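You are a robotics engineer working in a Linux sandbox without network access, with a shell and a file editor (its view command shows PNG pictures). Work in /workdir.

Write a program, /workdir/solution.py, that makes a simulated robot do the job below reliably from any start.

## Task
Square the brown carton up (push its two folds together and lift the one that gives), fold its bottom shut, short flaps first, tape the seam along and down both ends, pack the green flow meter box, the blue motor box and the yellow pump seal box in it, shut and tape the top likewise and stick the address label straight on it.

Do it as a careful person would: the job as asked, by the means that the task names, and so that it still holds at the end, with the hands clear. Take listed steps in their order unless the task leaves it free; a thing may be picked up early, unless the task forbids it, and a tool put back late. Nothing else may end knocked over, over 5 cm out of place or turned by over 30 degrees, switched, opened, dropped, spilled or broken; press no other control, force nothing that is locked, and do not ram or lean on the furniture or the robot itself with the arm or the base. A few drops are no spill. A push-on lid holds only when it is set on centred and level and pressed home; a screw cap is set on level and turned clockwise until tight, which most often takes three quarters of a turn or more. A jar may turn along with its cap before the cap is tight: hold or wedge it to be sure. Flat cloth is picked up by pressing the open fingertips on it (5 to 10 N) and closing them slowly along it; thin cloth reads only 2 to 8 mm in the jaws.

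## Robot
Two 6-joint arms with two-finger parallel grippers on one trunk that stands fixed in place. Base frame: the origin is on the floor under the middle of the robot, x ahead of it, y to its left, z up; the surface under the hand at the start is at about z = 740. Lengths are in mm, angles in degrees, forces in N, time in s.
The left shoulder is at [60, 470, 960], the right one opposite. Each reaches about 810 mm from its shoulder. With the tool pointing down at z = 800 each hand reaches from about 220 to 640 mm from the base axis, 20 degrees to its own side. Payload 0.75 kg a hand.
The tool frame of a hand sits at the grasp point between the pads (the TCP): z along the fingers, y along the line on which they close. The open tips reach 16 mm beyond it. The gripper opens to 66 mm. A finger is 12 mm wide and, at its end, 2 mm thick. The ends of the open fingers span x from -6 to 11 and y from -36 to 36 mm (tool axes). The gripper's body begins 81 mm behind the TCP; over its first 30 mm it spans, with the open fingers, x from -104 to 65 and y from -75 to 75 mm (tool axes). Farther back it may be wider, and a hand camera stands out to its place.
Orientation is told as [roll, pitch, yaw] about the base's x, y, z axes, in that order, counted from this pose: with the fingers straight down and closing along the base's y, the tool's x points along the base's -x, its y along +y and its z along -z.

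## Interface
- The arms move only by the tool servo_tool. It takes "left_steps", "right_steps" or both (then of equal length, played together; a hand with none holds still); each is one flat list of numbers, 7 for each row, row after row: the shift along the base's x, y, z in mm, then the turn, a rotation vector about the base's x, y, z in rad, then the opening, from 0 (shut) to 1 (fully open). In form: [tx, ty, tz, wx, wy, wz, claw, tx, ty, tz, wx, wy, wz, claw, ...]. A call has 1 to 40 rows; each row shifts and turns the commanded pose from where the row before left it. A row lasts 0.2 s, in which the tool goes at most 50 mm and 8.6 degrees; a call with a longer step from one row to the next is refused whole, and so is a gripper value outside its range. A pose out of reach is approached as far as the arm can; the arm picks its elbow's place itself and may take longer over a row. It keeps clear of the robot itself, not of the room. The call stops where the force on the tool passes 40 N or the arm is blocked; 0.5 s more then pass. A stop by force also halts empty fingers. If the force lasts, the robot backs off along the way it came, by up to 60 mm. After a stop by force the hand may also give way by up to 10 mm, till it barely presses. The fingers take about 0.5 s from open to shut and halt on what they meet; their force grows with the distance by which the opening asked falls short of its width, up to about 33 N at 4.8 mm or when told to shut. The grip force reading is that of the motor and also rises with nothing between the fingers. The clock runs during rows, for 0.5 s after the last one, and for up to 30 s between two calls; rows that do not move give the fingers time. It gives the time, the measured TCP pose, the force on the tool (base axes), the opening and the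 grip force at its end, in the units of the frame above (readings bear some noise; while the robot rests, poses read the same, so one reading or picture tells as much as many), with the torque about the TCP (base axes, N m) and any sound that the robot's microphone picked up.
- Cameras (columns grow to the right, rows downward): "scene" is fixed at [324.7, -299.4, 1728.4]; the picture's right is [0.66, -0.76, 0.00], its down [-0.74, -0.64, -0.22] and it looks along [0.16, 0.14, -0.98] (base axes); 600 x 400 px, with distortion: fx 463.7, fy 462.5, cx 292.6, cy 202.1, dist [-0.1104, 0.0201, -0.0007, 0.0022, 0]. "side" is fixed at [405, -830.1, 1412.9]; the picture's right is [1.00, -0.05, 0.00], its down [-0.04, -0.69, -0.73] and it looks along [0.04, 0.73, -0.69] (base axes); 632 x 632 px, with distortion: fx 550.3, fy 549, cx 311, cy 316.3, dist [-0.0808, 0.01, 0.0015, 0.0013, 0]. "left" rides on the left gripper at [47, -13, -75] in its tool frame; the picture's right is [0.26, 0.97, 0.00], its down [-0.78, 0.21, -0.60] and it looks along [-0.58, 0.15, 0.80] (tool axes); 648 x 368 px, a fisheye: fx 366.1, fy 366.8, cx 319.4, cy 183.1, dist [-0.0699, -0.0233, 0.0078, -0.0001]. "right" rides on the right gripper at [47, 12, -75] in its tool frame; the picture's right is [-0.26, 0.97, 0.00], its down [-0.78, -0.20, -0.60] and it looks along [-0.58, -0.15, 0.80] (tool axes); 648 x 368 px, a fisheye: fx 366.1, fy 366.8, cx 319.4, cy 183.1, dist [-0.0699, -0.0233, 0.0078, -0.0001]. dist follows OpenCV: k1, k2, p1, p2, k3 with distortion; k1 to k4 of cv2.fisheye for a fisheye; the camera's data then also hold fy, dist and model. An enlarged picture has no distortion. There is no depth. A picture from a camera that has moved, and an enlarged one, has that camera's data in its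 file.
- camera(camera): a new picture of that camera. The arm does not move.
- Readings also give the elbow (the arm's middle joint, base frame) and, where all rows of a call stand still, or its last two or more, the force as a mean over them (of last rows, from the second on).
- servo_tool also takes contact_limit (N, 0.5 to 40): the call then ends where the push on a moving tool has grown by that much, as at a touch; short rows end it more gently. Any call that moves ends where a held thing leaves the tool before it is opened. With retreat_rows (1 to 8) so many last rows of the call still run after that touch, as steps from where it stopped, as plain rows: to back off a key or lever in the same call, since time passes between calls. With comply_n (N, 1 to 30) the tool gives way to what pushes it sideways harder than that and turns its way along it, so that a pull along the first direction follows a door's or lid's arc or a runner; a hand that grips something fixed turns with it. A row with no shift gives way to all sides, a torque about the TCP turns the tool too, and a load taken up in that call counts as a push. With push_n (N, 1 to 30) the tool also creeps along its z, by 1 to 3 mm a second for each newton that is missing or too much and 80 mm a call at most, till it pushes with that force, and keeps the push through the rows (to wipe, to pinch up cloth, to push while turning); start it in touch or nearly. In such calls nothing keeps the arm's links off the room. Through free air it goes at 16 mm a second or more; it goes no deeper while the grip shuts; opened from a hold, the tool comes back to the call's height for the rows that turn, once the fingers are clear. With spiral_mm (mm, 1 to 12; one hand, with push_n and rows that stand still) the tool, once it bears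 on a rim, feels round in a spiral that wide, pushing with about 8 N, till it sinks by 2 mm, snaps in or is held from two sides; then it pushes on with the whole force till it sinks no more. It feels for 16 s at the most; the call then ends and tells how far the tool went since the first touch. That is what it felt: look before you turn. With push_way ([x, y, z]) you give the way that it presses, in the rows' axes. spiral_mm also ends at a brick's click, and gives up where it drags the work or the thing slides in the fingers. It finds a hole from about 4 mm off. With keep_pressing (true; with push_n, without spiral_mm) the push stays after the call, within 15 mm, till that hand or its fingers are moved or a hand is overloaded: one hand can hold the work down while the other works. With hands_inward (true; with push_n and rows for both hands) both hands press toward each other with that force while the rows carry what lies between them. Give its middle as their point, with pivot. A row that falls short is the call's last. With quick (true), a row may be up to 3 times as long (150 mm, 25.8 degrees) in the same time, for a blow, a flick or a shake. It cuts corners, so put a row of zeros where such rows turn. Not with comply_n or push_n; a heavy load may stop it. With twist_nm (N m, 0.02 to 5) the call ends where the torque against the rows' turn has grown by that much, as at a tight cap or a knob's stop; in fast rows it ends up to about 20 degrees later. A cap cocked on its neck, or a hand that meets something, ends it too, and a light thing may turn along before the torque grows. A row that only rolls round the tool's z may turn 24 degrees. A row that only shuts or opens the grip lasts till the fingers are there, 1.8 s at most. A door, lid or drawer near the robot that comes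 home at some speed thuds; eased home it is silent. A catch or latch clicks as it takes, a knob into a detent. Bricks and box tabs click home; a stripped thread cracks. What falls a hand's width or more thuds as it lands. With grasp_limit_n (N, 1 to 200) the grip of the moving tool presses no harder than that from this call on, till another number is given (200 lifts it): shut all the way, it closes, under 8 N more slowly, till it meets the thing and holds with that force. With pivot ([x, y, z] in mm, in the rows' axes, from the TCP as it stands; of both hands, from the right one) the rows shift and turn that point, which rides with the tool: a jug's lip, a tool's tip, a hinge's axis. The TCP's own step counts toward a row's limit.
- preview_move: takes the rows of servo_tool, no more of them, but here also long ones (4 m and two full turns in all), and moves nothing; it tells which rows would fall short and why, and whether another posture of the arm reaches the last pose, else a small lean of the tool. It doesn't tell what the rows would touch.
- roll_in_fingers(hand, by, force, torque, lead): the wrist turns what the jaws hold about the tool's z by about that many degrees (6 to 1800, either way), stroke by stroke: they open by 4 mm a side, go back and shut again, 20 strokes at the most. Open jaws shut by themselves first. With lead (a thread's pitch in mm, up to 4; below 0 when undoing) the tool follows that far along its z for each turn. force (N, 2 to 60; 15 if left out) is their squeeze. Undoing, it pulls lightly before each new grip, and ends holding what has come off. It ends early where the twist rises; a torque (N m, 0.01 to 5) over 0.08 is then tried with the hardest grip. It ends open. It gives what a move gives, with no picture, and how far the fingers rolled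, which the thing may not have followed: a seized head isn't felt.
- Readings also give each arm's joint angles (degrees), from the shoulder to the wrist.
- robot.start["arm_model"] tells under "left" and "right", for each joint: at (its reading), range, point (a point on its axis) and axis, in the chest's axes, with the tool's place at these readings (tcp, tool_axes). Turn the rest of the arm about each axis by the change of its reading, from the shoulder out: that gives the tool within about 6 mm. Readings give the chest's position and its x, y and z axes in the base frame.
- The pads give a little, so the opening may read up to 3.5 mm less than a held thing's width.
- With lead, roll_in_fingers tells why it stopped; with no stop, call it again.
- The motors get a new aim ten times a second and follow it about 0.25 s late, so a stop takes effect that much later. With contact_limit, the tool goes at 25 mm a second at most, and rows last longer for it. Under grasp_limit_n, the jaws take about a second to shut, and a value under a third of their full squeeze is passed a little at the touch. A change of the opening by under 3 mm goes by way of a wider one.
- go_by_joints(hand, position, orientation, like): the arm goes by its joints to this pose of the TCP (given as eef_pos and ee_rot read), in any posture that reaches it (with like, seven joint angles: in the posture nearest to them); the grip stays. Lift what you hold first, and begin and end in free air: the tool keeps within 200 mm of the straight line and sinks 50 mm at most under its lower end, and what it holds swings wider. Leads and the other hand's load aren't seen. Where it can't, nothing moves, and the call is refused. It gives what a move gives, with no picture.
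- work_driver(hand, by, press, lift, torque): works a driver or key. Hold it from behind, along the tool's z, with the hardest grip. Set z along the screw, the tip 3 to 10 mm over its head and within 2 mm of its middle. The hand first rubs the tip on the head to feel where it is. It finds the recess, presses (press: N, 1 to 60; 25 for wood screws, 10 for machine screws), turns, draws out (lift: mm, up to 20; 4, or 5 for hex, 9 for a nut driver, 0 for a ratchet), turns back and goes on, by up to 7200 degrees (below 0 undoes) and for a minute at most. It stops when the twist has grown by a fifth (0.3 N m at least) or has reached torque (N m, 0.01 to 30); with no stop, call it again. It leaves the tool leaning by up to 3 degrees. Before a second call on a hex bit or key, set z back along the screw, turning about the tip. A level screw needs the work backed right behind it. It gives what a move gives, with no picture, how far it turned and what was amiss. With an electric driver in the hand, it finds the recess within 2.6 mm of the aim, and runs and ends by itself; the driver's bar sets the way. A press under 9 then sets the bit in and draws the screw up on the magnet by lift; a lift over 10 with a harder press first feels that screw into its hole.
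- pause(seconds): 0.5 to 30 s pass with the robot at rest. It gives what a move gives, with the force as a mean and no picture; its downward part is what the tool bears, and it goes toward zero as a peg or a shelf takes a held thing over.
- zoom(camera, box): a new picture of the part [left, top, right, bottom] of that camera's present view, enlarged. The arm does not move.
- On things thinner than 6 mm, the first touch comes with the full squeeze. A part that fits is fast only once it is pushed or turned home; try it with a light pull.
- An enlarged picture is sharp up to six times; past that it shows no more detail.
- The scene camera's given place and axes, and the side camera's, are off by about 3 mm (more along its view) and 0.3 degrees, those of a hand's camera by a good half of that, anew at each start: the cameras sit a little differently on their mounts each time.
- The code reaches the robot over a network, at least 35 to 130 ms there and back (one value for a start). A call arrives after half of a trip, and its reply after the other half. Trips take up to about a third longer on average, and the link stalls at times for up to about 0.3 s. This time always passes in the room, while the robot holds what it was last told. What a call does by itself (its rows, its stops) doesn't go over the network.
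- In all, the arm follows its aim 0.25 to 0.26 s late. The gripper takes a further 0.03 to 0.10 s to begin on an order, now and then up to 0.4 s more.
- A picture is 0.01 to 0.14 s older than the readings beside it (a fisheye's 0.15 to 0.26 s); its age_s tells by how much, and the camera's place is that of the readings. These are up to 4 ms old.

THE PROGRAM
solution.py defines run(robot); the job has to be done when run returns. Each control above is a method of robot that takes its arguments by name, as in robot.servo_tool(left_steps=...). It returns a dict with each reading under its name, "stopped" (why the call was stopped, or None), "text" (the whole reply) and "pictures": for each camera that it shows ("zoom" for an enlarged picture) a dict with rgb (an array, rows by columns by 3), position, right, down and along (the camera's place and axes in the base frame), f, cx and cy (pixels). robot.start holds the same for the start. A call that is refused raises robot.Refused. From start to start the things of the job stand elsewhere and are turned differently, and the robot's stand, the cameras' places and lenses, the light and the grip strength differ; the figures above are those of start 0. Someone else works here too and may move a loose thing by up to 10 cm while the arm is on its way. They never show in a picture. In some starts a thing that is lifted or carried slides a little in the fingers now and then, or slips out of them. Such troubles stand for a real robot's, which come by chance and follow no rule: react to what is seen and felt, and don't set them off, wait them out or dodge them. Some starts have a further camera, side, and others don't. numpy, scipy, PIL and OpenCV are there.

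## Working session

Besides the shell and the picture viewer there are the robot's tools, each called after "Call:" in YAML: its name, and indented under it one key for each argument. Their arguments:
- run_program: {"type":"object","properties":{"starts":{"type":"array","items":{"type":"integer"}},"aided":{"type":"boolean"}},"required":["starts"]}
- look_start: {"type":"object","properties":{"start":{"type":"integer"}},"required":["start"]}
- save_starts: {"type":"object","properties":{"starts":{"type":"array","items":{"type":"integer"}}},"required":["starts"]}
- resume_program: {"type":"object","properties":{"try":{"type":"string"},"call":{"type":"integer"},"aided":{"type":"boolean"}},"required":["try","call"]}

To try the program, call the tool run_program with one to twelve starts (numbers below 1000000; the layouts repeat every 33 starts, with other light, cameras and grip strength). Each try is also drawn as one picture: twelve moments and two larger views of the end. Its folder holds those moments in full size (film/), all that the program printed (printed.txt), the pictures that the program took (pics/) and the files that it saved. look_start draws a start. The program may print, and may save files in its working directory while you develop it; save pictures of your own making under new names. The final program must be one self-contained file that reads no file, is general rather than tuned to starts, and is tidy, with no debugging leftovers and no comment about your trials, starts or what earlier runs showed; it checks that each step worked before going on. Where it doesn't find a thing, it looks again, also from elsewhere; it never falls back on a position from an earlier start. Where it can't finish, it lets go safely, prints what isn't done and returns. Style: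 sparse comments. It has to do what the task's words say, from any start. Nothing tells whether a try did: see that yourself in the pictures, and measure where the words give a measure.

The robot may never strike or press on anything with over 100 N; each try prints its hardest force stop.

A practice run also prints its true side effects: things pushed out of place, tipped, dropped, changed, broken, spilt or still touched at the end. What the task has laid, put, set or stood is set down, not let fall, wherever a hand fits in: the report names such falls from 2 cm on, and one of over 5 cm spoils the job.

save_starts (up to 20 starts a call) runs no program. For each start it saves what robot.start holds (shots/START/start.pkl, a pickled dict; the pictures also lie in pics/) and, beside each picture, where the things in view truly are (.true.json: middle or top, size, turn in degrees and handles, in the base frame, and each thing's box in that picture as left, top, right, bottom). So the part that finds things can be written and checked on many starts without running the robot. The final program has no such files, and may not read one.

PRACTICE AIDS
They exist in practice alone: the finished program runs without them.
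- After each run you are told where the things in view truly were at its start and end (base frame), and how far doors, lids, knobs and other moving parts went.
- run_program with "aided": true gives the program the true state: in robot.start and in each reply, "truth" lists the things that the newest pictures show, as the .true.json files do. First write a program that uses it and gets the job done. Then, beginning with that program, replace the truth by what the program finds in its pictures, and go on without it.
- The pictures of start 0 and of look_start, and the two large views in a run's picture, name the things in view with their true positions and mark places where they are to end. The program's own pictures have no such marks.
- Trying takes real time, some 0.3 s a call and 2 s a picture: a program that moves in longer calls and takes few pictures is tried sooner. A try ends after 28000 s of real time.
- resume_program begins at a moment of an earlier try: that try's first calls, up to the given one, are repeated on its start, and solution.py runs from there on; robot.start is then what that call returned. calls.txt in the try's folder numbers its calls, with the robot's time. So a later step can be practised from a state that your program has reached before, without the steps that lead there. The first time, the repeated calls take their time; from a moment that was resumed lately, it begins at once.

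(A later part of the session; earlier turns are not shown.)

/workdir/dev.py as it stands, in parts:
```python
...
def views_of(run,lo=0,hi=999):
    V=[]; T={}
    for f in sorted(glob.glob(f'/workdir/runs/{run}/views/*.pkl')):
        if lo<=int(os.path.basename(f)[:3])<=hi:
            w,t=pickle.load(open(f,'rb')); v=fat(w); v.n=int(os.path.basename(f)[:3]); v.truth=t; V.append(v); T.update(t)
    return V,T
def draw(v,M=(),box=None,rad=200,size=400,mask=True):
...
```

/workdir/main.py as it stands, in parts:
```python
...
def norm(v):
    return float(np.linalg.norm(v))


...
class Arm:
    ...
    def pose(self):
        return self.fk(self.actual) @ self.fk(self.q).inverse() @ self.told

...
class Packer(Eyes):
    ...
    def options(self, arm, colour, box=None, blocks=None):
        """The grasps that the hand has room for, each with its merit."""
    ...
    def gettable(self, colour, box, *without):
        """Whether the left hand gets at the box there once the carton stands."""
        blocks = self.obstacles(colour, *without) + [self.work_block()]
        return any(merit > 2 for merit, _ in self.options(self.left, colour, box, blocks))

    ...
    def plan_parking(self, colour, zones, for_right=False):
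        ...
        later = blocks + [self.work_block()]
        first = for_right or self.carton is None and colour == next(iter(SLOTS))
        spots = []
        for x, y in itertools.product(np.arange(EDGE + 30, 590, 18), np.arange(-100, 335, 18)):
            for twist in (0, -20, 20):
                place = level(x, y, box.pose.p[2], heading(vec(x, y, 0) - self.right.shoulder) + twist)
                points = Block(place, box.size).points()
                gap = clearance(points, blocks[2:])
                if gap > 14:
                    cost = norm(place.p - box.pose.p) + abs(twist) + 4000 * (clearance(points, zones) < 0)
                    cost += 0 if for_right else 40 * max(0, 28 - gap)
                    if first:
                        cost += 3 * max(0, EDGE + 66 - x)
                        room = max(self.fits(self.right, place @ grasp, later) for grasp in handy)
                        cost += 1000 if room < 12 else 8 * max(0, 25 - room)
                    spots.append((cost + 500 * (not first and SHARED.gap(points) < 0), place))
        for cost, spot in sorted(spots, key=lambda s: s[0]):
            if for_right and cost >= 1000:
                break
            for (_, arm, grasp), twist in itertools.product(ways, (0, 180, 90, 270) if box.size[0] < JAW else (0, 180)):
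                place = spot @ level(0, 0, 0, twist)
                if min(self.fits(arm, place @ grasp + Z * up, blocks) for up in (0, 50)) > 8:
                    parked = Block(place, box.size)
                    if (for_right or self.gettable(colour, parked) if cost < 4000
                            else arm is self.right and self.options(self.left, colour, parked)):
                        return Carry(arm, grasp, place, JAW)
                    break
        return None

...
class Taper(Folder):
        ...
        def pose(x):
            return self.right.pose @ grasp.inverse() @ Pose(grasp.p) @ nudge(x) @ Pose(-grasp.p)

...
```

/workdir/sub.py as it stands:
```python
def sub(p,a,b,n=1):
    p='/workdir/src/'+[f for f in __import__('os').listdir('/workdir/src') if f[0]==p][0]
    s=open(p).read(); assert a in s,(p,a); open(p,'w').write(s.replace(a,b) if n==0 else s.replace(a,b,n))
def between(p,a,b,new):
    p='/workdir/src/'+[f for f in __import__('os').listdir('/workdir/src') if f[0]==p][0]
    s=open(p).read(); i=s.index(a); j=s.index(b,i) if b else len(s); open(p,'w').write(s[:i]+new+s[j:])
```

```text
truly, at the start (base frame, mm): green flow meter box middle [441.0, 19.0, 759.0], turned 75.0 degrees; brown carton inside top [340.0, -281.0, 823.0], turned -79.0 degrees; blue motor box middle [298.0, -30.0, 760.0], turned -116.0 degrees; yellow pump seal box middle [539.0, -86.0, 754.0], turned 55.0 degrees; address label middle [538.0, 47.0, 815.0], turned -88.0 degrees; brown carton left wall middle [379.0, -248.0, 748.0], turned to 2.0 degrees (shut 90.0, open 0.0); brown carton left bottom flap middle [293.0, -265.0, 748.0], turned to 0.0 degrees (shut 90.0, open 0.0); brown carton front bottom flap middle [294.0, -290.0, 742.0], turned to 0.0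 degrees (shut 90.0, open 0.0); brown carton back wall middle [414.0, -430.0, 751.0], turned to 178.0 degrees (shut 90.0, open 0.0); brown carton back bottom flap middle [324.0, -447.0, 751.0], turned to 0.0 degrees (shut 90.0, open 0.0); brown carton left top flap middle [464.0, -231.0, 748.0], turned to 0.0 degrees (shut 90.0, open 0.0); brown carton front top flap middle [473.0, -255.0, 742.0], turned to 0.0 degrees (shut 90.0, open 0.0); brown carton back top flap middle [503.0, -412.0, 751.0], turned to 0.0 degrees (shut 90.0, open 0.0); torn diaphragm middle [370.0, 810.0, 748.0], turned -90.0 degrees; orange scrap tray middle [520.0, 880.0, 755.0], turned -90.0 degrees; new diaphragm middle [380.0, 930.0, 748.0], turned 90.0 degrees
truly, at the end (base frame, mm): brown carton middle [414.0, -184.0, 742.0], turned -80.0 degrees; green flow meter box middle [316.0, 150.0, 759.0], turned 46.0 degrees; brown carton inside top [370.0, -191.0, 823.0], turned -80.0 degrees; blue motor box middle [435.0, 150.0, 760.0], turned 59.0 degrees; yellow pump seal box middle [529.0, 203.0, 754.0], turned -125.0 degrees; address label middle [538.0, 47.0, 815.0], turned -88.0 degrees; brown carton right wall middle [446.0, -366.0, 745.0], turned to 2.0 degrees (shut 90.0, open 0.0); brown carton left wall middle [410.0, -159.0, 748.0], turned to 2.0 degrees (shut 90.0, open 0.0); brown carton left bottom flap middle [324.0, -174.0, 748.0], turned to 0.0 degrees (shut 90.0, open 0.0); brown carton right bottom flap middle [360.0, -381.0, 745.0], turned to 0.0 degrees (shut 90.0, open 0.0); brown carton back wall middle [442.0, -341.0, 751.0], turned to 178.0 degrees (shut 90.0, open 0.0); brown carton back bottom flap middle [352.0, -357.0, 751.0], turned to 0.0 degrees (shut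 90.0, open 0.0); brown carton front bottom flap middle [324.0, -199.0, 742.0], turned to 0.1 degrees (shut 90.0, open 0.0); brown carton right top flap middle [532.0, -351.0, 745.0], turned to -0.0 degrees (shut 90.0, open 0.0); brown carton left top flap middle [496.0, -144.0, 748.0], turned to 0.0 degrees (shut 90.0, open 0.0); red tape gun middle [465.0, -634.0, 769.0], turned 4.0 degrees
truly, parts that move: brown carton left wall turns from 90 (shut) to 0 (open) degrees: 2 at the start, 2 to 2 on the way, 2 at the end; brown carton left bottom flap turns from 90 (shut) to 0 (open) degrees: 0 at the start, 0 to 0 on the way, 0 at the end; brown carton front bottom flap turns from 90 (shut) to 0 (open) degrees: 0 at the start, 0 to 0.1 on the way, 0.1 at the end; brown carton back wall turns from 90 (shut) to 0 (open) degrees: 178 at the start, 178 to 178 on the way, 178 at the end; brown carton back bottom flap turns from 90 (shut) to 0 (open) degrees: 0 at the start, 0 to 0 on the way, 0 at the end; brown carton left top flap turns from 90 (shut) to 0 (open) degrees: 0 at the start, 0 to 0 on the way, 0 at the end; brown carton front top flap turns from 90 (shut) to 0 (open) degrees: 0 at the start, 0 to 0.1 on the way, 0.1 at the end; brown carton back top flap turns from 90 (shut) to 0 (open) degrees: 0 at the start, 0 to 0 on the way, 0 at the end
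355s the boxes stay in the way ['line_up:1369', 'clear_space:1175']
GAVE UP square

start 10: the program ran to its end; ended at 229 s after 163 calls; force stops 0; side effects: none; picture: runs/084_start10/film.png
truly, at the start (base frame, mm): brown carton middle [490.0, -147.0, 742.0], turned -118.0 degrees; green flow meter box middle [374.0, 102.0, 759.0], turned -159.0 degrees; brown carton inside top [451.0, -126.0, 823.0], turned -118.0 degrees; blue motor box middle [404.0, 195.0, 760.0], turned 21.0 degrees; yellow pump seal box middle [513.0, 39.0, 754.0], turned 66.0 degrees; address label middle [544.0, 183.0, 815.0], turned -105.0 degrees; brown carton back bottom flap middle [334.0, -244.0, 751.0], turned to 0.0 degrees (shut 90.0, open 0.0); brown carton front bottom flap middle [410.0, -104.0, 742.0], turned to 0.0 degrees (shut 90.0, open 0.0); brown carton left bottom flap middle [425.0, -84.0, 748.0], turned to 0.0 degrees (shut 90.0, open 0.0); brown carton back wall middle [414.0, -288.0, 751.0], turned to 178.0 degrees (shut 90.0, open 0.0); brown carton right bottom flap middle [325.0, -268.0, 745.0], turned to -0.0 degrees (shut 90.0, open 0.0); brown carton left wall middle [502.0, -125.0, 748.0], turned to 2.0 degrees (shut 90.0, open 0.0); brown carton back top flap middle [495.0, -331.0, 751.0], turned to 0.0 degrees (shut 90.0, open 0.0); brown carton front top flap middle [571.0, -191.0, 742.0], turned to 0.0 degrees (shut 90.0, open 0.0); brown carton left top flap middle [579.0, -167.0, 748.0], turned to 0.0 degrees (shut 90.0, open 0.0); label feeder middle [576.0, 174.0, 777.0], turned -105.0 degrees
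truly, at the end (base frame, mm): brown carton middle [415.0, -148.0, 742.0], turned -99.0 degrees; green flow meter box middle [307.0, 138.0, 759.0], turned 47.0 degrees; blue motor box middle [404.0, 195.0, 760.0], turned 21.0 degrees; yellow pump seal box middle [471.0, 281.0, 754.0], turned -119.0 degrees; address label middle [544.0, 183.0, 815.0], turned -105.0 degrees; red tape gun middle [437.0, -564.0, 769.0], turned -1.0 degrees; brown carton right wall middle [399.0, -250.0, 824.0], turned to 92.7 degrees (shut 90.0, open 0.0); brown carton right bottom flap middle [313.0, -237.0, 823.0], turned to 0.0 degrees (shut 90.0, open 0.0); brown carton right top flap middle [485.0, -263.0, 823.0], turned to -0.0 degrees (shut 90.0, open 0.0)
truly, parts that move: brown carton back bottom flap turns from 90 (shut) to 0 (open) degrees: 0 at the start, 0 to 0 on the way, 0 at the end; brown carton front bottom flap turns from 90 (shut) to 0 (open) degrees: 0 at the start, 0 to 1.5 on the way, 1.3 at the end; brown carton left bottom flap turns from 90 (shut) to 0 (open) degrees: 0 at the start, 0 to 0.3 on the way, 0.2 at the end; brown carton back wall turns from 90 (shut) to 0 (open) degrees: 178 at the start, 45 to 178 on the way, 87.3 at the end; brown carton right bottom flap turns from 90 (shut) to 0 (open) degrees: -0 at the start, -0 to -0 on the way, 0 at the end; brown carton left wall turns from 90 (shut) to 0 (open) degrees: 2 at the start, 2 to 135 on the way, 92.7 at the end; brown carton back top flap turns from 90 (shut) to 0 (open) degrees: 0 at the start, 0 to 0 on the way, 0 at the end; brown carton front top flap turns from 90 (shut) to 0 (open) degrees: 0 at the start, 0 to 0.3 on the way, 0.3 at the end
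```

```bash
cd /workdir; for r in runs/084_* ; do echo "== $r"; grep ' pop:' $r/log.txt | cut -c1-190 | grep -E 'F -?[0-9]+ -1[4-9] -[34] |F -?[0-9]+ 3 -?0' | cut -d' ' -f4-; done; sed -n '12,400p' runs/084_start118/log.txt | cut -c1-175 | awk '{ if ($3 ~ /^(pick|put|release|carry|slide):/ && $3 !~ /1107|1122|1000/) next; print }' | grep -v "318 590\|318 -590" | head -60; sed -n 200,301p src/f_boxes.py
```

```text
== runs/084_start0
R 405 -451 763 e -1 8 1 r1 w0 f7 F -0 3 -0 | lw=2 
L 389 -57 754 e -4 -1 1 r1 w0 f17 F 1 -15 -4 | R 405 -451 769 e -2 7 2 r2 w0 f19 F -1 15 -1 | lw=5 
== runs/084_start10
R 349 -408 762 e 1 4 2 r1 w0 f8 F 1 3 -0 | c 404 -214 746 y-101 t0 lw=2 
L 418 -20 754 e 0 3 1 r0 w0 f16 F -3 -15 -4 | R 349 -408 767 e 5 4 3 r1 w0 f19 F 3 15 -1 | c 406 -214 750 y-100 t0 lw=5 
== runs/084_start118
== runs/084_start123
R 396 -475 762 e -1 5 1 r1 w0 f11 F -0 3 -0 | c 426 -277 746 y-91 t0 lw=2 
L 394 -81 754 e -1 1 2 r0 w0 f25 F 0 -15 -4 | R 396 -475 767 e -1 5 3 r1 w0 f18 F -0 15 -1 | c 427 -276 750 y-91 t0 lw=5 
== runs/084_start127
R 398 -419 761 e -3 7 2 r1 w0 f4 F -0 3 -0 | c 413 -222 746 y-92 t0 lw=2 
L 396 -25 754 e 4 1 0 r0 w0 f19 F 0 -15 -4 | R 398 -419 767 e -2 4 1 r2 w0 f21 F -0 15 -1 | c 415 -224 751 y-91 t1 lw=5 
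== runs/084_start2
R 354 -427 762 e 3 4 2 r1 w0 f7 F 0 3 -0 | c 410 -238 746 y-101 t0 lw=2 
L 419 -39 754 e -1 1 1 r0 w0 f15 F -2 -15 -4 | R 354 -427 767 e 5 3 4 r1 w0 f20 F 2 15 -1 | c 412 -238 752 y-100 t0 lw=5 
== runs/084_start22
R 397 -467 762 e 2 3 1 r0 w0 f7 F -0 3 -0 | c 410 -275 746 y-90 t0 lw=2 
L 384 -73 754 e 3 1 1 r1 w0 f14 F 0 -15 -4 | R 397 -467 767 e 2 3 5 r1 w0 f20 F -0 15 -1 | c 410 -275 752 y-90 t0 lw=6 
== runs/084_start23
R 392 -430 760 e -2 7 -0 r0 w0 f8 F 0 3 -0 | c 423 -233 746 y-94 t0 lw=2 
L 398 -36 754 e 1 1 2 r1 w0 f27 F -0 -15 -4 | R 392 -430 766 e -1 7 1 r1 w0 f19 F 0 15 -1 | c 424 -234 750 y-92 t0 lw=5 
== runs/084_start27
R 404 -412 760 e -2 5 1 r1 w0 f6 F -0 3 -0 | c 428 -214 746 y-92 t0 lw=2 
L 404 -18 754 e 1 1 1 r0 w0 f18 F 0 -15 -4 | R 404 -412 766 e -1 6 3 r1 w0 f19 F -0 15 -1 | c 432 -212 750 y-91 t0 lw=5 
== runs/084_start31
R 398 -404 761 e -1 3 2 r0 w0 f9 F -0 3 -0 | c 422 -209 746 y-91 t0 lw=2 
L 394 -10 754 e 1 1 3 r0 w0 f21 F 0 -15 -4 | R 398 -404 767 e 0 4 3 r1 w0 f18 F -0 15 -1 | c 424 -208 751 y-90 t0 lw=5 
== runs/084_start4
R 394 -449 762 e -0 5 1 r1 w0 f9 F -0 3 -0 | c 417 -251 746 y-91 t0 lw=2 
L 390 -55 754 e -2 1 2 r0 w0 f19 F 0 -15 -4 | R 394 -449 768 e 1 5 5 r1 w0 f19 F -0 15 -1 | c 420 -250 752 y-90 t0 lw=6 
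== runs/084_start9
R 415 -467 762 e -3 7 0 r1 w0 f8 F -0 3 -0 | c 427 -268 746 y-90 t0 lw=2 
L 401 -74 754 e 4 0 3 r1 w0 f14 F 1 -15 -4 | R 415 -467 767 e -1 7 5 r1 w0 f18 F -1 15 -1 | c 428 -268 752 y-89 t0 lw=6 
  lying 389 -268 -79 2 | c 398 -352 746 y-79 t0
  lying 389 -268 -79 2 | c 398 -352 746 y-79 t0
#60 74s pick:1107 L 305 -20 778 e 0 -0 -0 r1 w48 f10 | c 398 -352 746 y-79 t0 lw=2 
#64 84s put:1122 L 438 147 778 e -4 2 0 r1 w48 f8 F 0 0 -2 | c 398 -352 746 y-79 t0 lw=2 
#77 102s pick:1107 R 433 -12 776 e -2 -0 -1 r0 w47 f10 | c 398 -352 746 y-79 t0 lw=2 
#83 109s put:1122 R 293 128 776 e -2 -3 -2 r0 w47 f8 F 0 0 -2 | C 383 -273 742 y-79 lw=2 
#96 129s pick:1107 R 535 -89 766 e 2 -0 -0 r0 w50 f10 | c 398 -352 746 y-79 t0 lw=2 
#101 136s put:1122 R 439 -16 766 e -2 -1 0 r0 w50 f7 F 0 0 -2 | c 398 -352 746 y-79 t0 lw=2 
#115 155s pick:1107 R 435 -16 766 e -2 -0 -1 r1 w50 f4 | c 398 -352 746 y-79 t0 lw=2 
#119 159s put:1122 R 439 -16 766 e -1 -2 -0 r0 w50 f4 F 0 0 -2 | c 398 -352 746 y-79 t0 lw=2 
#133 178s pick:1107 R 437 -16 766 e 2 2 2 r1 w50 f13 | c 398 -352 746 y-79 t0 lw=2 
#139 184s put:1122 R 439 -16 766 e -0 -1 2 r0 w50 f9 F 0 0 -2 | c 398 -352 746 y-79 t0 lw=2 
#153 203s pick:1107 R 436 -18 766 e 1 0 2 r0 w50 f10 | c 398 -352 746 y-79 t0 lw=2 
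#157 207s put:1122 R 439 -16 766 e -3 -1 2 r0 w50 f8 F 0 0 -2 | c 398 -352 746 y-79 t0 lw=2 
#171 226s pick:1107 R 434 -17 766 e 0 3 5 r1 w50 f9 | c 398 -352 746 y-79 t0 lw=2 
#175 230s put:1122 R 439 -16 766 e -2 -0 5 r0 w50 f19 F 0 0 -2 | c 398 -352 746 y-79 t0 lw=2 
#189 249s pick:1107 R 434 -17 766 e -3 1 0 r0 w50 f7 | c 398 -352 746 y-79 t0 lw=2 
#194 254s put:1122 R 439 -16 766 e -1 -2 0 r1 w50 f10 F 0 0 -2 | c 398 -352 746 y-79 t0 lw=2 
#208 273s pick:1107 R 437 -16 766 e 1 -0 0 r0 w50 f4 | c 398 -352 746 y-79 t0 lw=2 
#212 277s put:1122 R 439 -16 766 e -1 -2 1 r0 w50 f4 F 0 0 -2 | c 398 -352 746 y-79 t0 lw=2 
#226 297s pick:1107 R 437 -17 766 e 2 3 2 r1 w50 f9 | c 398 -352 746 y-79 t0 lw=2 
#230 301s put:1122 R 439 -16 766 e 1 -2 2 r0 w50 f6 F 0 0 -2 | c 398 -352 746 y-79 t0 lw=2 
#244 320s pick:1107 R 438 -20 766 e -1 -1 -1 r0 w50 f8 | c 398 -352 746 y-79 t0 lw=2 
#248 324s put:1122 R 439 -16 766 e -3 -2 -1 r0 w50 f6 F 0 0 -2 | c 398 -352 746 y-79 t0 lw=2 
#260 342s pick:1107 R 435 -16 766 e 1 2 4 r0 w50 f12 | c 398 -352 746 y-79 t0 lw=2 
#266 348s put:1122 R 439 -16 766 e 0 1 4 r0 w50 f6 F 0 0 -2 | c 398 -352 746 y-79 t0 lw=2 
TROUBLE Trouble('the boxes stay in the way') square_up:1440 line_up:1369 clear_space:1175
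  lying 389 -268 -79 2 | c 398 -352 746 y-79 t0
  lying 389 -268 -79 2 | c 398 -352 746 y-79 t0
#286 369s pick:1107 R 437 -15 766 e 2 2 3 r1 w50 f14 | c 398 -352 746 y-79 t0 lw=2 
#290 373s put:1122 R 439 -16 766 e -1 -1 4 r1 w50 f6 F 0 0 -2 | c 398 -352 746 y-79 t0 lw=2 
#304 392s pick:1107 R 436 -19 766 e 3 2 6 r1 w50 f7 | c 398 -352 746 y-79 t0 lw=2 
#308 396s put:1122 R 439 -16 766 e -0 -0 6 r1 w50 f13 F 0 0 -2 | c 398 -352 746 y-79 t0 lw=2 
#320 414s pick:1107 R 437 -16 766 e 3 -0 1 r0 w0 f2 | c 398 -352 746 y-79 t0 lw=2 
#332 431s pick:1107 L 380 21 766 e 0 1 -2 r0 w50 f7 | c 398 -352 746 y-79 t0 lw=2 
#336 442s put:1122 L 528 201 766 e -1 1 -1 r0 w50 f5 F 0 0 -2 | c 398 -352 746 y-79 t0 
#342 452s approach_lying:1273 R 403 -347 806 e 2 -1 -3 r0 w66 f3 | c 398 -352 746 y-79 t0 lw=2 
#347 457s slide:1000 R 432 -260 766 e -0 2 1 r1 w66 f14 F 1 3 -7 | c 429 -262 746 y-69 t0 lw=2 
  lying 405 -182 -68 2 | c 429 -262 746 y-69 t0
#355 471s approach_lying:1273 L 374 -105 804 e -5 0 4 r1 w0 f16 | R 479 -373 806 e 0 -2 0 r1 w0 f5 | c 429 -262 746 y-69 t0 lw=2 
#361 476s slide:1000 L 403 -99 764 e 6 1 4 r1 w0 f15 F 3 0 -7 | R 453 -382 766 e -1 1 1 r1 w0 f11 F -3 -1 -7 | c 431 -264 746 y-81 t0 lw=2 
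  lying 424 -181 -81 2 | c 431 -264 746 y-81 t0
#369 493s approach_lying:1273 L 407 -99 804 e -5 -4 1 r1 w0 f17 | R 455 -383 806 e -0 -0 -5 r1 w0 f4 | c 431 -264 746 y-81 t0 lw=2 
#375 497s slide:1000 L 403 -99 764 e -3 1 4 r0 w0 f18 F -3 0 -7 | R 453 -382 766 e -0 2 1 r0 w0 f9 F -1 1 -7 | c 428 -262 746 y-80 t0 lw=2 
  lying 420 -179 -80 2 | c 428 -262 746 y-80 t0
#383 513s approach_lying:1273 L 372 -57 789 e -4 -1 2 r0 w0 f10 | R 446 -466 792 e 3 2 -2 r1 w0 f8 | c 428 -262 746 y-80 t0 lw=2 
  lying 420 -179 -80 2 | c 428 -262 746 y-80 t0 lw=2
  lying 420 -179 -80 2 | c 428 -262 746 y-80 t0 lw=2
  lying 420 -179 -80 2 | c 428 -262 746 y-80 t0 lw=2
  lying 420 -179 -80 2 | c 428 -262 746 y-80 t0 lw=2
  lying 420 -179 -80 2 | c 428 -262 746 y-80 t0 lw=2
  lying 420 -179 -80 2 | c 428 -262 746 y-80 t0 lw=2
GAVE UP square
        self.origin = self.things.pop(colour).pose
        arm.take_up(grasp.local(Block(Pose(NONE), box.size).points()))
        self.held[arm] = colour, Block(grasp.inverse(), box.size)
        self.fly(arm, Aim(pose + Z * 35), speed=80)
        return True

    def put(self, arm, place, opening, height=35):
        colour, box = self.held[arm]
        pose = place @ box.pose.inverse()
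        self.send(arm, Aim(pose + Z * height))
        self.fly(arm, Aim(pose + Z * min(height, 70)), within=2.5)
        self.go(arm, [Aim(pose + Z * 10), Aim(pose, None, -Z * 2)], speed=70)
        self.release(arm, opening)
        self.things[colour] = Block(level(*place.p[:2], box.size[2] / 2 + TABLE + 7 * (height > 50), place.yaw), box.size)
        self.fly(arm, [Aim(pose + Z * 30), Aim(pose + Z * max(height - 20, 60))], speed=100)

    def release(self, arm, opening):
        self.grip(arm, opening)
        self.held.pop(arm, None)
        arm.take_up()

    def lose(self, arm, opening):
        """Notes that what the hand held now lies somewhere under it."""
        name, load = self.held[arm]
        if name in BOXES:
            self.things[name] = Block(level(*arm.pose.p[:2], TABLE + load.size[2] / 2, 0), load.size)
        self.release(arm, opening)

    def carry(self, colour, plan, height=35):
        arm, self.last_carried = plan.arm, colour
        try:
            if self.pick(colour, arm, plan.grasp):
                self.put(arm, plan.place, plan.opening, height)
        except Slipped:
            self.lose(arm, plan.opening)
            self.fly(arm, Aim(arm.lean(Pose((*arm.pose.p[:2], max(arm.pose.p[2], TABLE + height + 60)), arm.pose.R))))
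        except Trouble:
            self.leeway[colour] = min(self.leeway[colour] + 4, 6)
            raise
        self.rest(arm)

    def first_parking(self, zones, but=None):
        colours = [c for c in BOXES if c != but and not self.packed(c) and (
            clearance(self.things[c].points(), zones) < -6
            or self.carton is None and not self.gettable(c, self.things[c], "carton", *BOXES))]
        plans = [(colour, plan) for colour in colours for plan in [self.plan_parking(colour, zones)] if plan]
        return colours, min(plans, key=lambda p: p[1].arm is self.right, default=None)

    def clear_space(self, zones):
        for _ in range(12):
            views = self.look()
            for colour in BOXES:
                self.see_box(colour, views)
            in_the_way, move = self.first_parking(zones)
            if not in_the_way:
                return
            stuck = [c for c in in_the_way if not any(self.options(arm, c) for arm in self.both)]
            if not move and any(map(self.pull, stuck)):
                continue
            move = move or self.first_parking(zones + [SHARED])[1]
            if not move:
                break
            self.carry(*move)
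        if min(clearance(self.things[colour].points(), zones) for colour in BOXES) < -20:
            raise Trouble("the boxes stay in the way")

    def packed(self, colour):
        if self.carton is None:
            return False
        inside = np.abs(self.carton.local(self.things[colour].pose.p))
        return inside[0] < LONG and inside[1] < SHORT

    def packing_move(self, colour):
        """What to carry next, and how, to get this box into the carton; None if there is no way."""
        zones = [self.work_block()]
        plan = self.plan_packing(colour)
        if plan:
            return colour, plan, 190
        plan = self.plan_parking(colour, zones, for_right=True)
        if plan and norm((plan.place.p - self.things[colour].pose.p)[:2]) + abs(wrap(
                plan.place.yaw - self.things[colour].pose.yaw, 180)) > 12:
            return colour, plan
        hemmed = [] if self.options(self.left, colour) else [Block(self.things[colour].pose, (220, 220, 100))]
        return self.first_parking(zones + [SHARED] + hemmed, colour)[1]

    def pack(self):
        """The boxes in their order, unless a later one has to go first to make room."""
        order = list(SLOTS)
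        for _ in range(18):
            views = self.look()
            for colour in BOXES:
                if not self.packed(colour) or colour == self.last_carried:
                    self.see_box(colour, views)
            order = [colour for colour in dict.fromkeys(order + list(SLOTS)) if not self.packed(colour)]
            if not order:
                return
            move = self.packing_move(order[0])
            if move:
                self.carry(*move)
            elif self.options(self.left, order[0]) or not self.pull(order[0]):
                order = order[1:] + order[:1]
        raise Trouble("the boxes do not get into the carton")
```

```bash
cd /workdir; cat > ed4.py <<'E'
from sub import *
sub('f','''                if gap > 14:
                    cost''','''                if gap > 14 and (for_right or norm(place.p - box.pose.p) > 25):
                    cost''')
sub('f','''                    if (for_right or self.gettable(colour, parked) if cost < 4000
                            else arm is self.right and self.options(self.left, colour, parked)):''','''                    if (for_right or self.gettable(colour, parked) if cost < 4000 else arm is self.right
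                            and any(merit > 5 for merit, _ in self.options(self.left, colour, parked))):''')
E
./py ed4.py; ./mk; (S=1 N=4 ./py -u dry.py 19 > d1.txt 2>&1 &) ; sed -n '388,424p' runs/083_start104/log.txt | cut -c1-200; sed -n '/^def find_gun/,/^def [a-z_]*(/p' src/d_things.py; sed -n '/^def gun_model/,/^def [a-z_]*(/p' src/d_things.py; grep -n "ROLL\b.*=\|HANDLE =\|ROLLER" src/d_things.py | head; sed -n '/def search/,/^    def [a-z_]*(/p' src/e_eyes.py; cat > t61.py <<'E'
from dev import *
V,T=views_of('083_start104',535,560)
print([(v.n,v.name) for v in V]); print(T['red tape gun'])
ims=[draw(v,(),(449,-740,769),300,400) for v in V[:6]]
cv2.imwrite('v/a.png',np.vstack([np.hstack(ims[:3]),np.hstack(ims[3:6])]))
E
./py t61.py
```

```text
  rips [1, 1]
#522 794s lay_strip:1928 R 189 12 971 e -4 4 3 r2 w23 f11 | c 400 -125 792 y-32 t90 G -160 -3 -37 39 1 est -148 4 -27 46 -0 
#523 795s lay_strip:1928 R 172 23 983 e -2 1 5 r1 w23 f14 | c 400 -125 792 y-32 t90 G -179 -4 -25 39 0 est -166 2 -13 46 -0 
#524 796s lay_strip:1928 R 155 33 995 e -1 0 5 r1 w23 f15 | c 400 -125 792 y-32 t90 G -196 -4 -11 39 1 est -185 2 -0 46 -0 
#525 798s lay_strip:1928 R 138 44 1007 e -0 1 5 r1 w23 f15 | c 400 -125 792 y-32 t90 G -217 -2 -1 39 0 est -205 3 11 46 -0  heard: snap
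#526 800s lay_strip:1931 L 490 13 922 e 7 5 -4 r1 w20 f14 | R 222 -9 1115 e 1 2 4 r1 w23 f9 | c 400 -125 792 y-32 t90 G -158 2 89 26 -1 est -149 3 95 31 -0 
  stuck True
#527 804s return_gun:1975 L 318 590 1044 e -2 -3 1 r0 w20 f8 | c 400 -125 792 y-32 t90 G -161 1 89 25 -0 est -150 4 96 31 -0 
#529 815s put_gun:1866 R 366 -639 824 e -0 -0 1 r1 w0 f4 | c 400 -125 792 y-32 t90 G 534 -526 -72 93 88 est 407 -359 -39 83 85  heard: thud
#530 816s put_gun:1867 R 366 -639 789 e -1 1 33 r1 w0 f6 | c 400 -125 792 y-32 t90 G 533 -527 -71 94 86 est 406 -358 -43 83 85 STOP stopped in row 1 (right hand): the held thing left the tool; the com
TROUBLE Slipped('a thing slipped out of the fingers') tape:1962 return_gun:1976 put_gun:1867 fly:400
#533 817s release:1128 R 365 -639 821 e 5 -2 6 r2 w40 f6 | c 400 -125 792 y-32 t90 G 533 -527 -71 94 86 est 411 -357 -33 85 86 
#534 819s recover:2165 R 348 -644 942 e 2 -3 9 r2 w40 f6 | C 444 -56 792 y-32 
#535 824s recover:2169 R 318 -590 1044 e 0 -1 -0 r1 w40 f5 | C 444 -56 792 y-32 
#538 829s search:872 R 337 -469 1003 e -0 0 -2 r1 w40 f2 | c 400 -125 792 y-32 t90 bb=90 bt=90 ft=90 lt=90 rt=90 
#540 831s search:872 R 501 -458 1090 e 0 -1 1 r0 w40 f17 | c 400 -125 792 y-32 t90 bt=90 rt=90 
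#542 834s search:872 R 262 -354 1015 e -3 -2 0 r0 w40 f7 | c 400 -125 792 y-32 t90 bt=90 ft=90 lt=90 lw=90 rt=90 
#544 842s search:876 R 318 -590 1044 e 2 3 1 r0 w40 f5 | C 444 -56 792 y-32 
TROUBLE Trouble('cannot find the tape gun') tape:1962 return_gun:1978 find_gun:1781 search:882
#553 847s search:872 R 337 -469 1003 e -1 1 -1 r1 w40 f2 | c 400 -125 792 y-32 t90 bt=90 ft=90 lt=90 rt=90 
#555 849s search:872 R 501 -458 1090 e -1 -3 2 r1 w40 f16 | c 400 -125 792 y-32 t90 bt=90 rt=90 
#557 852s search:872 R 262 -354 1015 e -0 0 -1 r1 w40 f7 | c 400 -125 792 y-32 t90 bt=90 ft=90 lt=90 lw=90 rt=90 
#559 860s search:876 R 318 -590 1044 e 1 0 1 r0 w40 f4 | C 444 -56 792 y-32 
TROUBLE Trouble('cannot find the tape gun') tape:1962 return_gun:1978 find_gun:1781 search:882
#568 865s search:872 R 337 -469 1003 e 0 -1 -2 r1 w40 f2 | c 400 -125 792 y-32 t90 bt=90 ft=90 lt=90 rt=90 
#570 867s search:872 R 501 -458 1090 e -2 1 1 r1 w40 f16 | c 400 -125 792 y-32 t90 bt=90 ft=90 rt=90 
#572 871s search:872 R 262 -354 1015 e 3 -4 -0 r1 w40 f6 | c 400 -125 792 y-32 t90 bt=90 ft=90 lt=90 lw=90 rt=90 
#574 878s search:876 R 318 -590 1044 e 0 3 2 r1 w40 f3 | C 444 -56 792 y-32 
TROUBLE Trouble('cannot find the tape gun') tape:1962 return_gun:1978 find_gun:1781 search:882
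#583 883s search:872 R 337 -469 1003 e -2 -2 -2 r1 w40 f2 | c 400 -125 792 y-32 t90 bt=90 ft=90 lt=90 rt=90 
#585 885s search:872 R 501 -458 1090 e 1 -2 2 r1 w40 f16 | c 400 -125 792 y-32 t90 bt=90 rt=90 
#587 889s search:872 R 262 -354 1015 e 1 -3 -4 r0 w40 f7 | c 400 -125 792 y-32 t90 bt=90 ft=90 lt=90 lw=90 rt=90 
#589 896s search:876 R 318 -590 1044 e -3 4 4 r1 w40 f5 | C 444 -56 792 y-32 
TROUBLE Trouble('cannot find the tape gun') tape:1962 return_gun:1978 find_gun:1781 search:882
GAVE UP tape2
def find_gun(views, near=None):
    """The pose of the lying tape gun, or None. With near, only there."""
    for some in each_and_all(views):
        guesses = [(*near.p[:2], near.yaw)] if near else [
            (*(middle - (turn(Z, a) @ ROLL)[:2]), a) for area, middle, sides, _ in blobs(some, "red", TABLE + 56, 3)[:3]
            if area > 1500 and sides[0] < 100 for a in range(-180, 180, 15)]
        if guesses:
            found = best_fit(some, lambda x: gun_model(level(x[0], x[1], TABLE + 29, x[2])), guesses, (20, 20, 15))
            pose = level(found.x[0], found.x[1], TABLE + 29, found.x[2])
            handle = seen(some, "red", pose.world(grid(np.arange(-140, -35, 10), [HANDLE[1]], 14)))
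            if found.share > 0.45 and found.length > 200 and np.nansum(handle) > 2.5:
                return pose
    return None


def find_label(views):
def gun_model(pose):
    return [(pose.world(quads), colour) for quads, colour in GUN]


def box_model(colour, size, x):
10:ROLL, ROLLER, HANDLE, WHEEL = vec(36.5, 9.5, 0), vec(141.5, -50.5, 0), vec(-90.5, -17, 0), 12.0
59:       (np.vstack([disc(ROLL, 53, 50), disc(ROLLER, WHEEL, 50), WEB]), "tape")]
    def search(self, finder, where, what):
        """What the finder makes of the fixed cameras' pictures, else of the hands' from several places."""
        views = self.look()
        found = finder(views)
        for arm in sorted(self.both, key=lambda a: norm(a.shoulder - where)) if found is None else ():
            for q in self.outlooks(arm, where, 3):
                self.sweep({arm: self.route(arm, q)})
                found = finder([self.view(arm.hand)] + views)
                if found is not None:
                    break
            self.rest(arm)
            if found is not None:
                return found
            views = self.look()
        found = finder(views) if found is None else found
        if found is None:
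            raise Trouble("cannot find " + what)
        return found

    def calibrate(self, views, flat, boxes):
[(536, 'scene'), (537, 'side'), (539, 'right'), (541, 'right'), (543, 'right'), (545, 'scene'), (546, 'side'), (547, 'scene'), (548, 'side'), (549, 'scene'), (550, 'side'), (551, 'scene'), (552, 'side'), (554, 'right'), (556, 'right'), (558, 'right'), (560, 'scene')]
{'name': 'red tape gun', 'centre': [449.0, -770.0, 767.0], 'size': [307.0, 125.0, 58.0], 'yaw': 6.0, 'tilt': 176, 'foot_top_z': [727.0, 808.0], 'handles': [[354.0, -763.0, 761.0]]}
```

View /workdir/v/a.png

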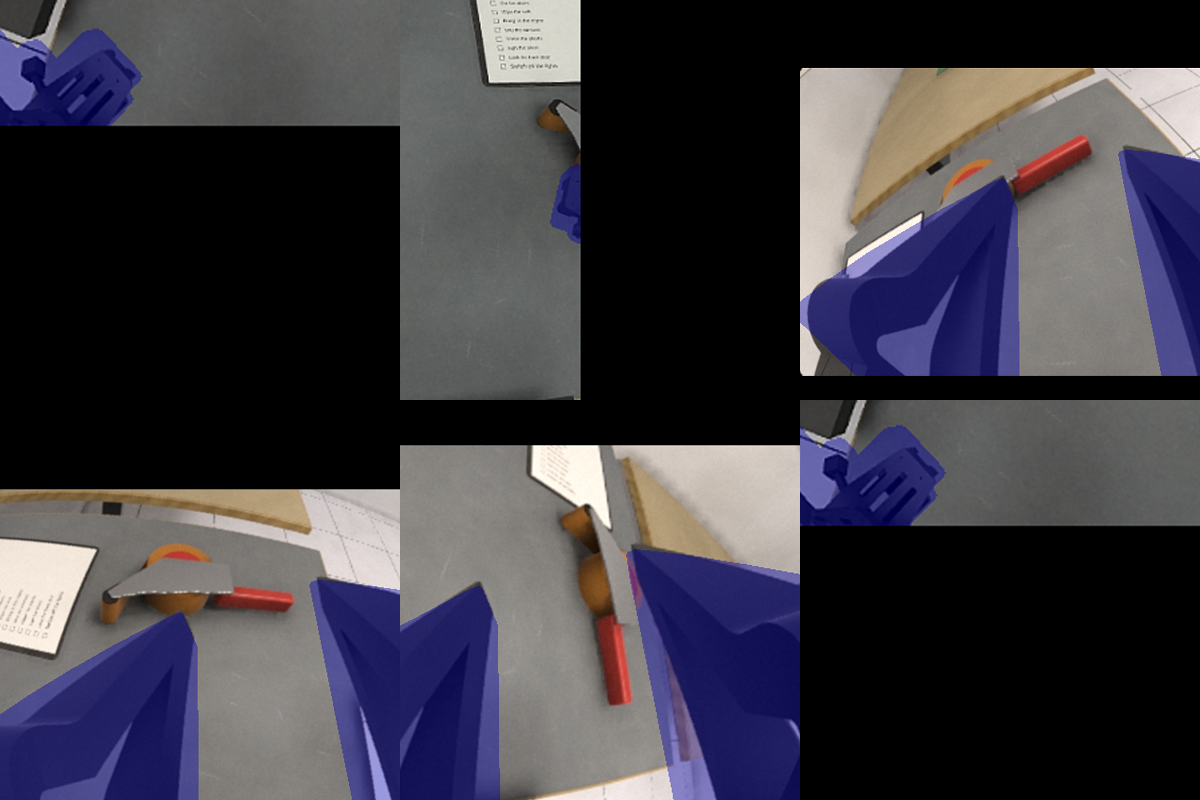

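```bash
cd /workdir; for f in runs/07[5-9]_*/log.txt runs/08[0-3]_*/log.txt; do if grep -q "left the tool\|thud" $f; then echo "== $f $(grep -c INJECTED $f)"; grep "left the tool\|thud" $f | cut -c1-150 | sed 's/| c.*G/G/' | head -3; fi; done; ls -d runs/07[5-9]_* runs/08[0-3]_* | wc -l; grep -n "lay_on\|label\|TROUBLE\|smooth" runs/083_start123/log.txt | cut -c1-200 | tail -48 | head -34
```

```text
== runs/075_start3/log.txt 0
#367 581s pick:1050 L 406 174 813 e 2 -2 1 r0 w0 f5 | C 446 -55 792 y-32 bb=90 fb=90 ft=-28 lb=90 lw=90 rb=90 STOP stopped in row 3 (left hand): the h
== runs/076_start3/log.txt 0
#516 827s lay_strip:1685 R 530 -193 1062 e -103 -407 -197 r139 w0 f10 | c 398 -132 792 y-25 t90 bt=50 rt=87 STOP stopped in row 3 (right hand): the he
== runs/079_start17/log.txt 0
#81 103s put:1102 L 471 64 813 e -56 -6 43 r81 w0 f12 | c 518 -284 746 y-138 t0 lw=2 STOP stopped in row 7 (left hand): the held thing left the tool; 
== runs/079_start2/log.txt 0
#316 468s lay_strip:1809 R 530 -196 1140 e -119 -400 -280 r144 w0 f4 | c 400 -126 871 y149 t90 bb=51 lb=88 lw=89 STOP stopped in row 2 (right hand): t
#347 509s lay_strip:1809 R 530 -195 1140 e -122 -407 -278 r144 w0 f3 | c 400 -126 871 y149 t90 bb=51 lw=89 STOP stopped in row 1 (right hand): the hel
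== runs/080_start17/log.txt 0
#620 1005s put_gun:1807 R 475 -603 824 e -1 1 6 r1 w0 f4 | c 388 -128 792 y-31 t90 rt=90 STOP stopped in row 14 (right hand): the held thing left the 
== runs/080_start23/log.txt 0
#557 917s lay_strip:1834 R 525 -196 1062 e -85 -354 -200 r136 w0 f3 | c 397 -132 792 y-29 t90 bt=90 rt=90 STOP stopped in row 1 (right hand): the held
== runs/080_start28/log.txt 0
#343 504s put:1105 R 429 -113 983 e -124 245 75 r79 w0 f23 | c 386 -128 792 y-32 t90 bb=90 bt=-24 fb=90 ft=-30 lb=90 lw=90 STOP stopped in row 9 (righ
== runs/080_start4/log.txt 0
#370 582s roll:1824 R 226 -29 1096 e 81 -60 -14 r17 w0 f6 F -1 1 -6 | c 308 -83 871 y155 t90 bb=90 fb=90 lb=91 lw=90 rb=91 STOP stopped in row 25 (rig
== runs/081_start1/log.txt 0
#83 108s put:1107 L 438 129 801 e -42 -118 2 r63 w0 f3 | c 417 -250 746 y-79 t0 lw=2 STOP stopped in row 2 (left hand): the held thing left the tool; 
#550 833s start_strip:1860 R 523 -190 1062 e -116 -424 -202 r139 w0 f4 | c 384 -117 792 y-31 t90 STOP stopped in row 2 (right hand): the held thing le
== runs/082_start3/log.txt 0
#241 347s start_strip:1886 R 516 -197 1051 e 1 -3 9 r1 w27 f7 | c 398 -128 871 y148 t90 bb=90 fb=90 lb=90 lw=90 rb=90  heard: thud
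#243 349s start_strip:1886 R 516 -197 1051 e 0 -2 11 r2 w0 f2 | c 399 -129 871 y148 t90 bb=88 fb=88 lb=90 lw=89 rb=90 STOP stopped in row 2 (right han
== runs/083_start104/log.txt 0
#529 815s put_gun:1866 R 366 -639 824 e -0 -0 1 r1 w0 f4 G 534 -526 -72 93 88 est 407 -359 -39 83 85  heard: thud
#530 816s put_gun:1867 R 366 -639 789 e -1 1 33 r1 w0 f6 G 533 -527 -71 94 86 est 406 -358 -43 83 85 STOP stopped in row 1 (
== runs/083_start110/log.txt 0
#345 524s put:1120 L 329 148 813 e 1 -1 5 r1 w0 f4 | c 400 -126 792 y-31 t90 bb=90 fb=90 ft=-26 lb=90 lw=90 rb=90 STOP stopped in row 17 (left hand): 
65
420:#567 885s take_label:2028 L 421 126 821 e -0 -3 5 r1 w0 f13 | c 404 -119 792 y-32 t90 bb=90 bt=90 ft=90 lt=90 lw=90 rt=90 
421:#568 888s take_label:2031 L 378 199 846 e -2 -1 -2 r0 w0 f10 | c 404 -119 792 y-32 t90 LB 423 185 834 y-91 t22 
422:#569 890s take_label:2032 L 378 199 931 e -3 1 -2 r0 w0 f8 | c 404 -119 792 y-32 t90 LB 420 189 912 y-91 t27 
423:#570 892s stick_label:2097 L 388 -61 946 e -1 -2 1 r0 w0 f14 | c 404 -119 792 y-32 t90 LB 423 -90 925 y-125 t36 
425:  label in hand 1 1 0 0
428:#578 898s lay_on:2058 L 386 -72 911 e 1 1 1 r0 w0 f13 | c 404 -119 792 y-32 t90 LB 422 -98 889 y-125 t38 
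429:#579 901s lay_on:2059 L 386 -60 864 e 2 1 0 r1 w0 f5 | c 402 -116 792 y-32 t90 LB 420 -91 864 y-124 t42 
430:#580 902s lay_on:2060 R 437 -115 884 e 2 -1 4 r1 w0 f10 | c 404 -114 792 y-32 t90 LB 421 -88 863 y-124 t45 
431:#581 903s lay_on:2060 R 437 -115 884 e 2 -1 4 r1 w0 f11 | c 404 -114 792 y-32 t90 LB 421 -88 863 y-123 t46 
432:#582 904s lay_on:2060 R 437 -115 884 e 3 -1 3 r1 w0 f12 | c 404 -114 792 y-32 t90 LB 422 -88 863 y-123 t45 
433:#583 906s lay_on:2061 R 437 -115 864 e 6 3 19 r2 w0 f31 F 0 0 -5 | c 404 -114 792 y-32 t90 LB 424 -86 860 y-123 t38 
434:#584 906s lay_on:2062 L 386 -60 867 e 4 7 -8 r1 w10 f1 | c 402 -114 792 y-33 t90 bt=88 lt=93 rt=92 LB 424 -89 854 y-127 t1 STOP stopped in row 1 (right hand): the force on the tool passed its limi
435:TROUBLE Trouble('the arm stopped in row 1 (right hand): the force on the tool passed its limit at 40 N (the readings are from after the stop)') stick_label:2101 lay_on:2062 go:385 move:382
440:#591 924s stick_label:2097 L 388 -61 946 e -2 -2 6 r0 w10 f13 | c 402 -113 792 y-33 t90 bt=88 lt=93 rt=92 LB 422 -87 847 y-127 t1 
442:  label in hand 0 0 0 0
445:#599 931s lay_on:2058 L 387 -67 911 e 2 2 -2 r0 w10 f4 | c 402 -113 792 y-33 t90 bt=88 lt=93 rt=92 LB 422 -87 847 y-127 t1 
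446:#600 932s lay_on:2058 L 387 -67 911 e 2 1 -1 r0 w10 f12 | c 402 -113 792 y-33 t90 bt=88 lt=93 rt=92 LB 422 -87 847 y-127 t1 
447:#601 933s lay_on:2058 L 387 -67 911 e -1 1 -4 r1 w10 f15 | c 402 -113 792 y-33 t90 bt=88 lt=93 rt=92 LB 422 -87 847 y-127 t1 
448:#602 935s lay_on:2059 L 387 -55 864 e 0 0 4 r1 w10 f6 | c 402 -113 792 y-33 t90 bt=88 lt=93 rt=92 LB 422 -87 847 y-127 t1 
449:#603 937s lay_on:2060 R 436 -110 884 e -1 0 2 r0 w0 f5 | c 402 -113 792 y-33 t90 bt=88 lt=93 rt=92 LB 422 -87 847 y-127 t1 
450:#604 938s lay_on:2061 R 436 -110 864 e -1 -1 0 r1 w0 f9 F 0 0 -5 | c 402 -113 792 y-33 t90 bt=88 lt=93 rt=92 LB 422 -87 847 y-127 t1 
451:#605 939s lay_on:2062 L 387 -55 867 e -1 1 -0 r0 w10 f14 | c 402 -113 792 y-33 t90 bt=88 lt=93 rt=92 LB 422 -87 847 y-127 t1 
453:#607 942s lay_on:2064 L 388 -25 870 e -2 0 -0 r1 w10 f15 | c 402 -113 792 y-33 t90 bb=90 bt=88 ft=90 lt=93 lw=90 rt=92 
454:#608 943s lay_on:2065 L 390 15 906 e 1 2 -0 r0 w10 f13 | c 402 -113 792 y-33 t90 bb=90 bt=88 ft=90 lt=92 lw=90 rt=92 
455:#609 944s lay_on:2066 R 436 -110 894 e -0 -1 1 r0 w0 f6 | c 402 -114 792 y-33 t90 bb=90 bt=88 ft=90 lt=92 lw=90 rt=92 
458:  stuck label 3 33 54 -4
459:#615 953s stick_label:2091 R 414 -90 926 e -1 1 -2 r0 w22 f11 | c 402 -114 792 y-33 t90 bb=90 bt=88 ft=90 lt=92 lw=90 rt=92 
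460:#616 954s smooth:2079 R 414 -90 884 e -0 -1 1 r0 w22 f4 | c 402 -114 792 y-33 t90 bb=90 bt=88 ft=90 lt=92 lw=90 rt=92 
461:#617 956s smooth:2080 R 414 -90 866 e -1 -2 -2 r0 w22 f9 F 0 0 -6 | c 402 -114 792 y-33 t90 bb=90 bt=88 ft=90 lt=92 lw=90 rt=92 
462:#618 957s smooth:2081 R 414 -90 884 e 0 -1 -1 r0 w22 f6 | c 402 -114 792 y-33 t90 bb=90 bt=88 ft=90 lt=92 lw=90 rt=92 
463:#619 958s smooth:2079 R 430 -69 884 e 0 -1 2 r0 w22 f13 | c 402 -114 792 y-33 t90 bb=90 bt=88 ft=90 lt=92 lw=90 rt=92 
464:#620 960s smooth:2080 R 430 -69 866 e -1 0 -2 r0 w22 f13 F 0 0 -6 | c 402 -114 792 y-33 t90 bb=90 bt=88 ft=90 lt=92 lw=90 rt=92 
465:#621 961s smooth:2081 R 430 -69 884 e -2 0 -0 r0 w22 f7 | c 402 -114 792 y-33 t90 bb=90 bt=88 ft=90 lt=92 lw=90 rt=92 
466:#622 962s smooth:2079 R 430 -69 884 e -1 1 1 r0 w66 f5 | c 402 -114 792 y-33 t90 bb=90 bt=88 ft=90 lt=92 lw=90 rt=92 
```

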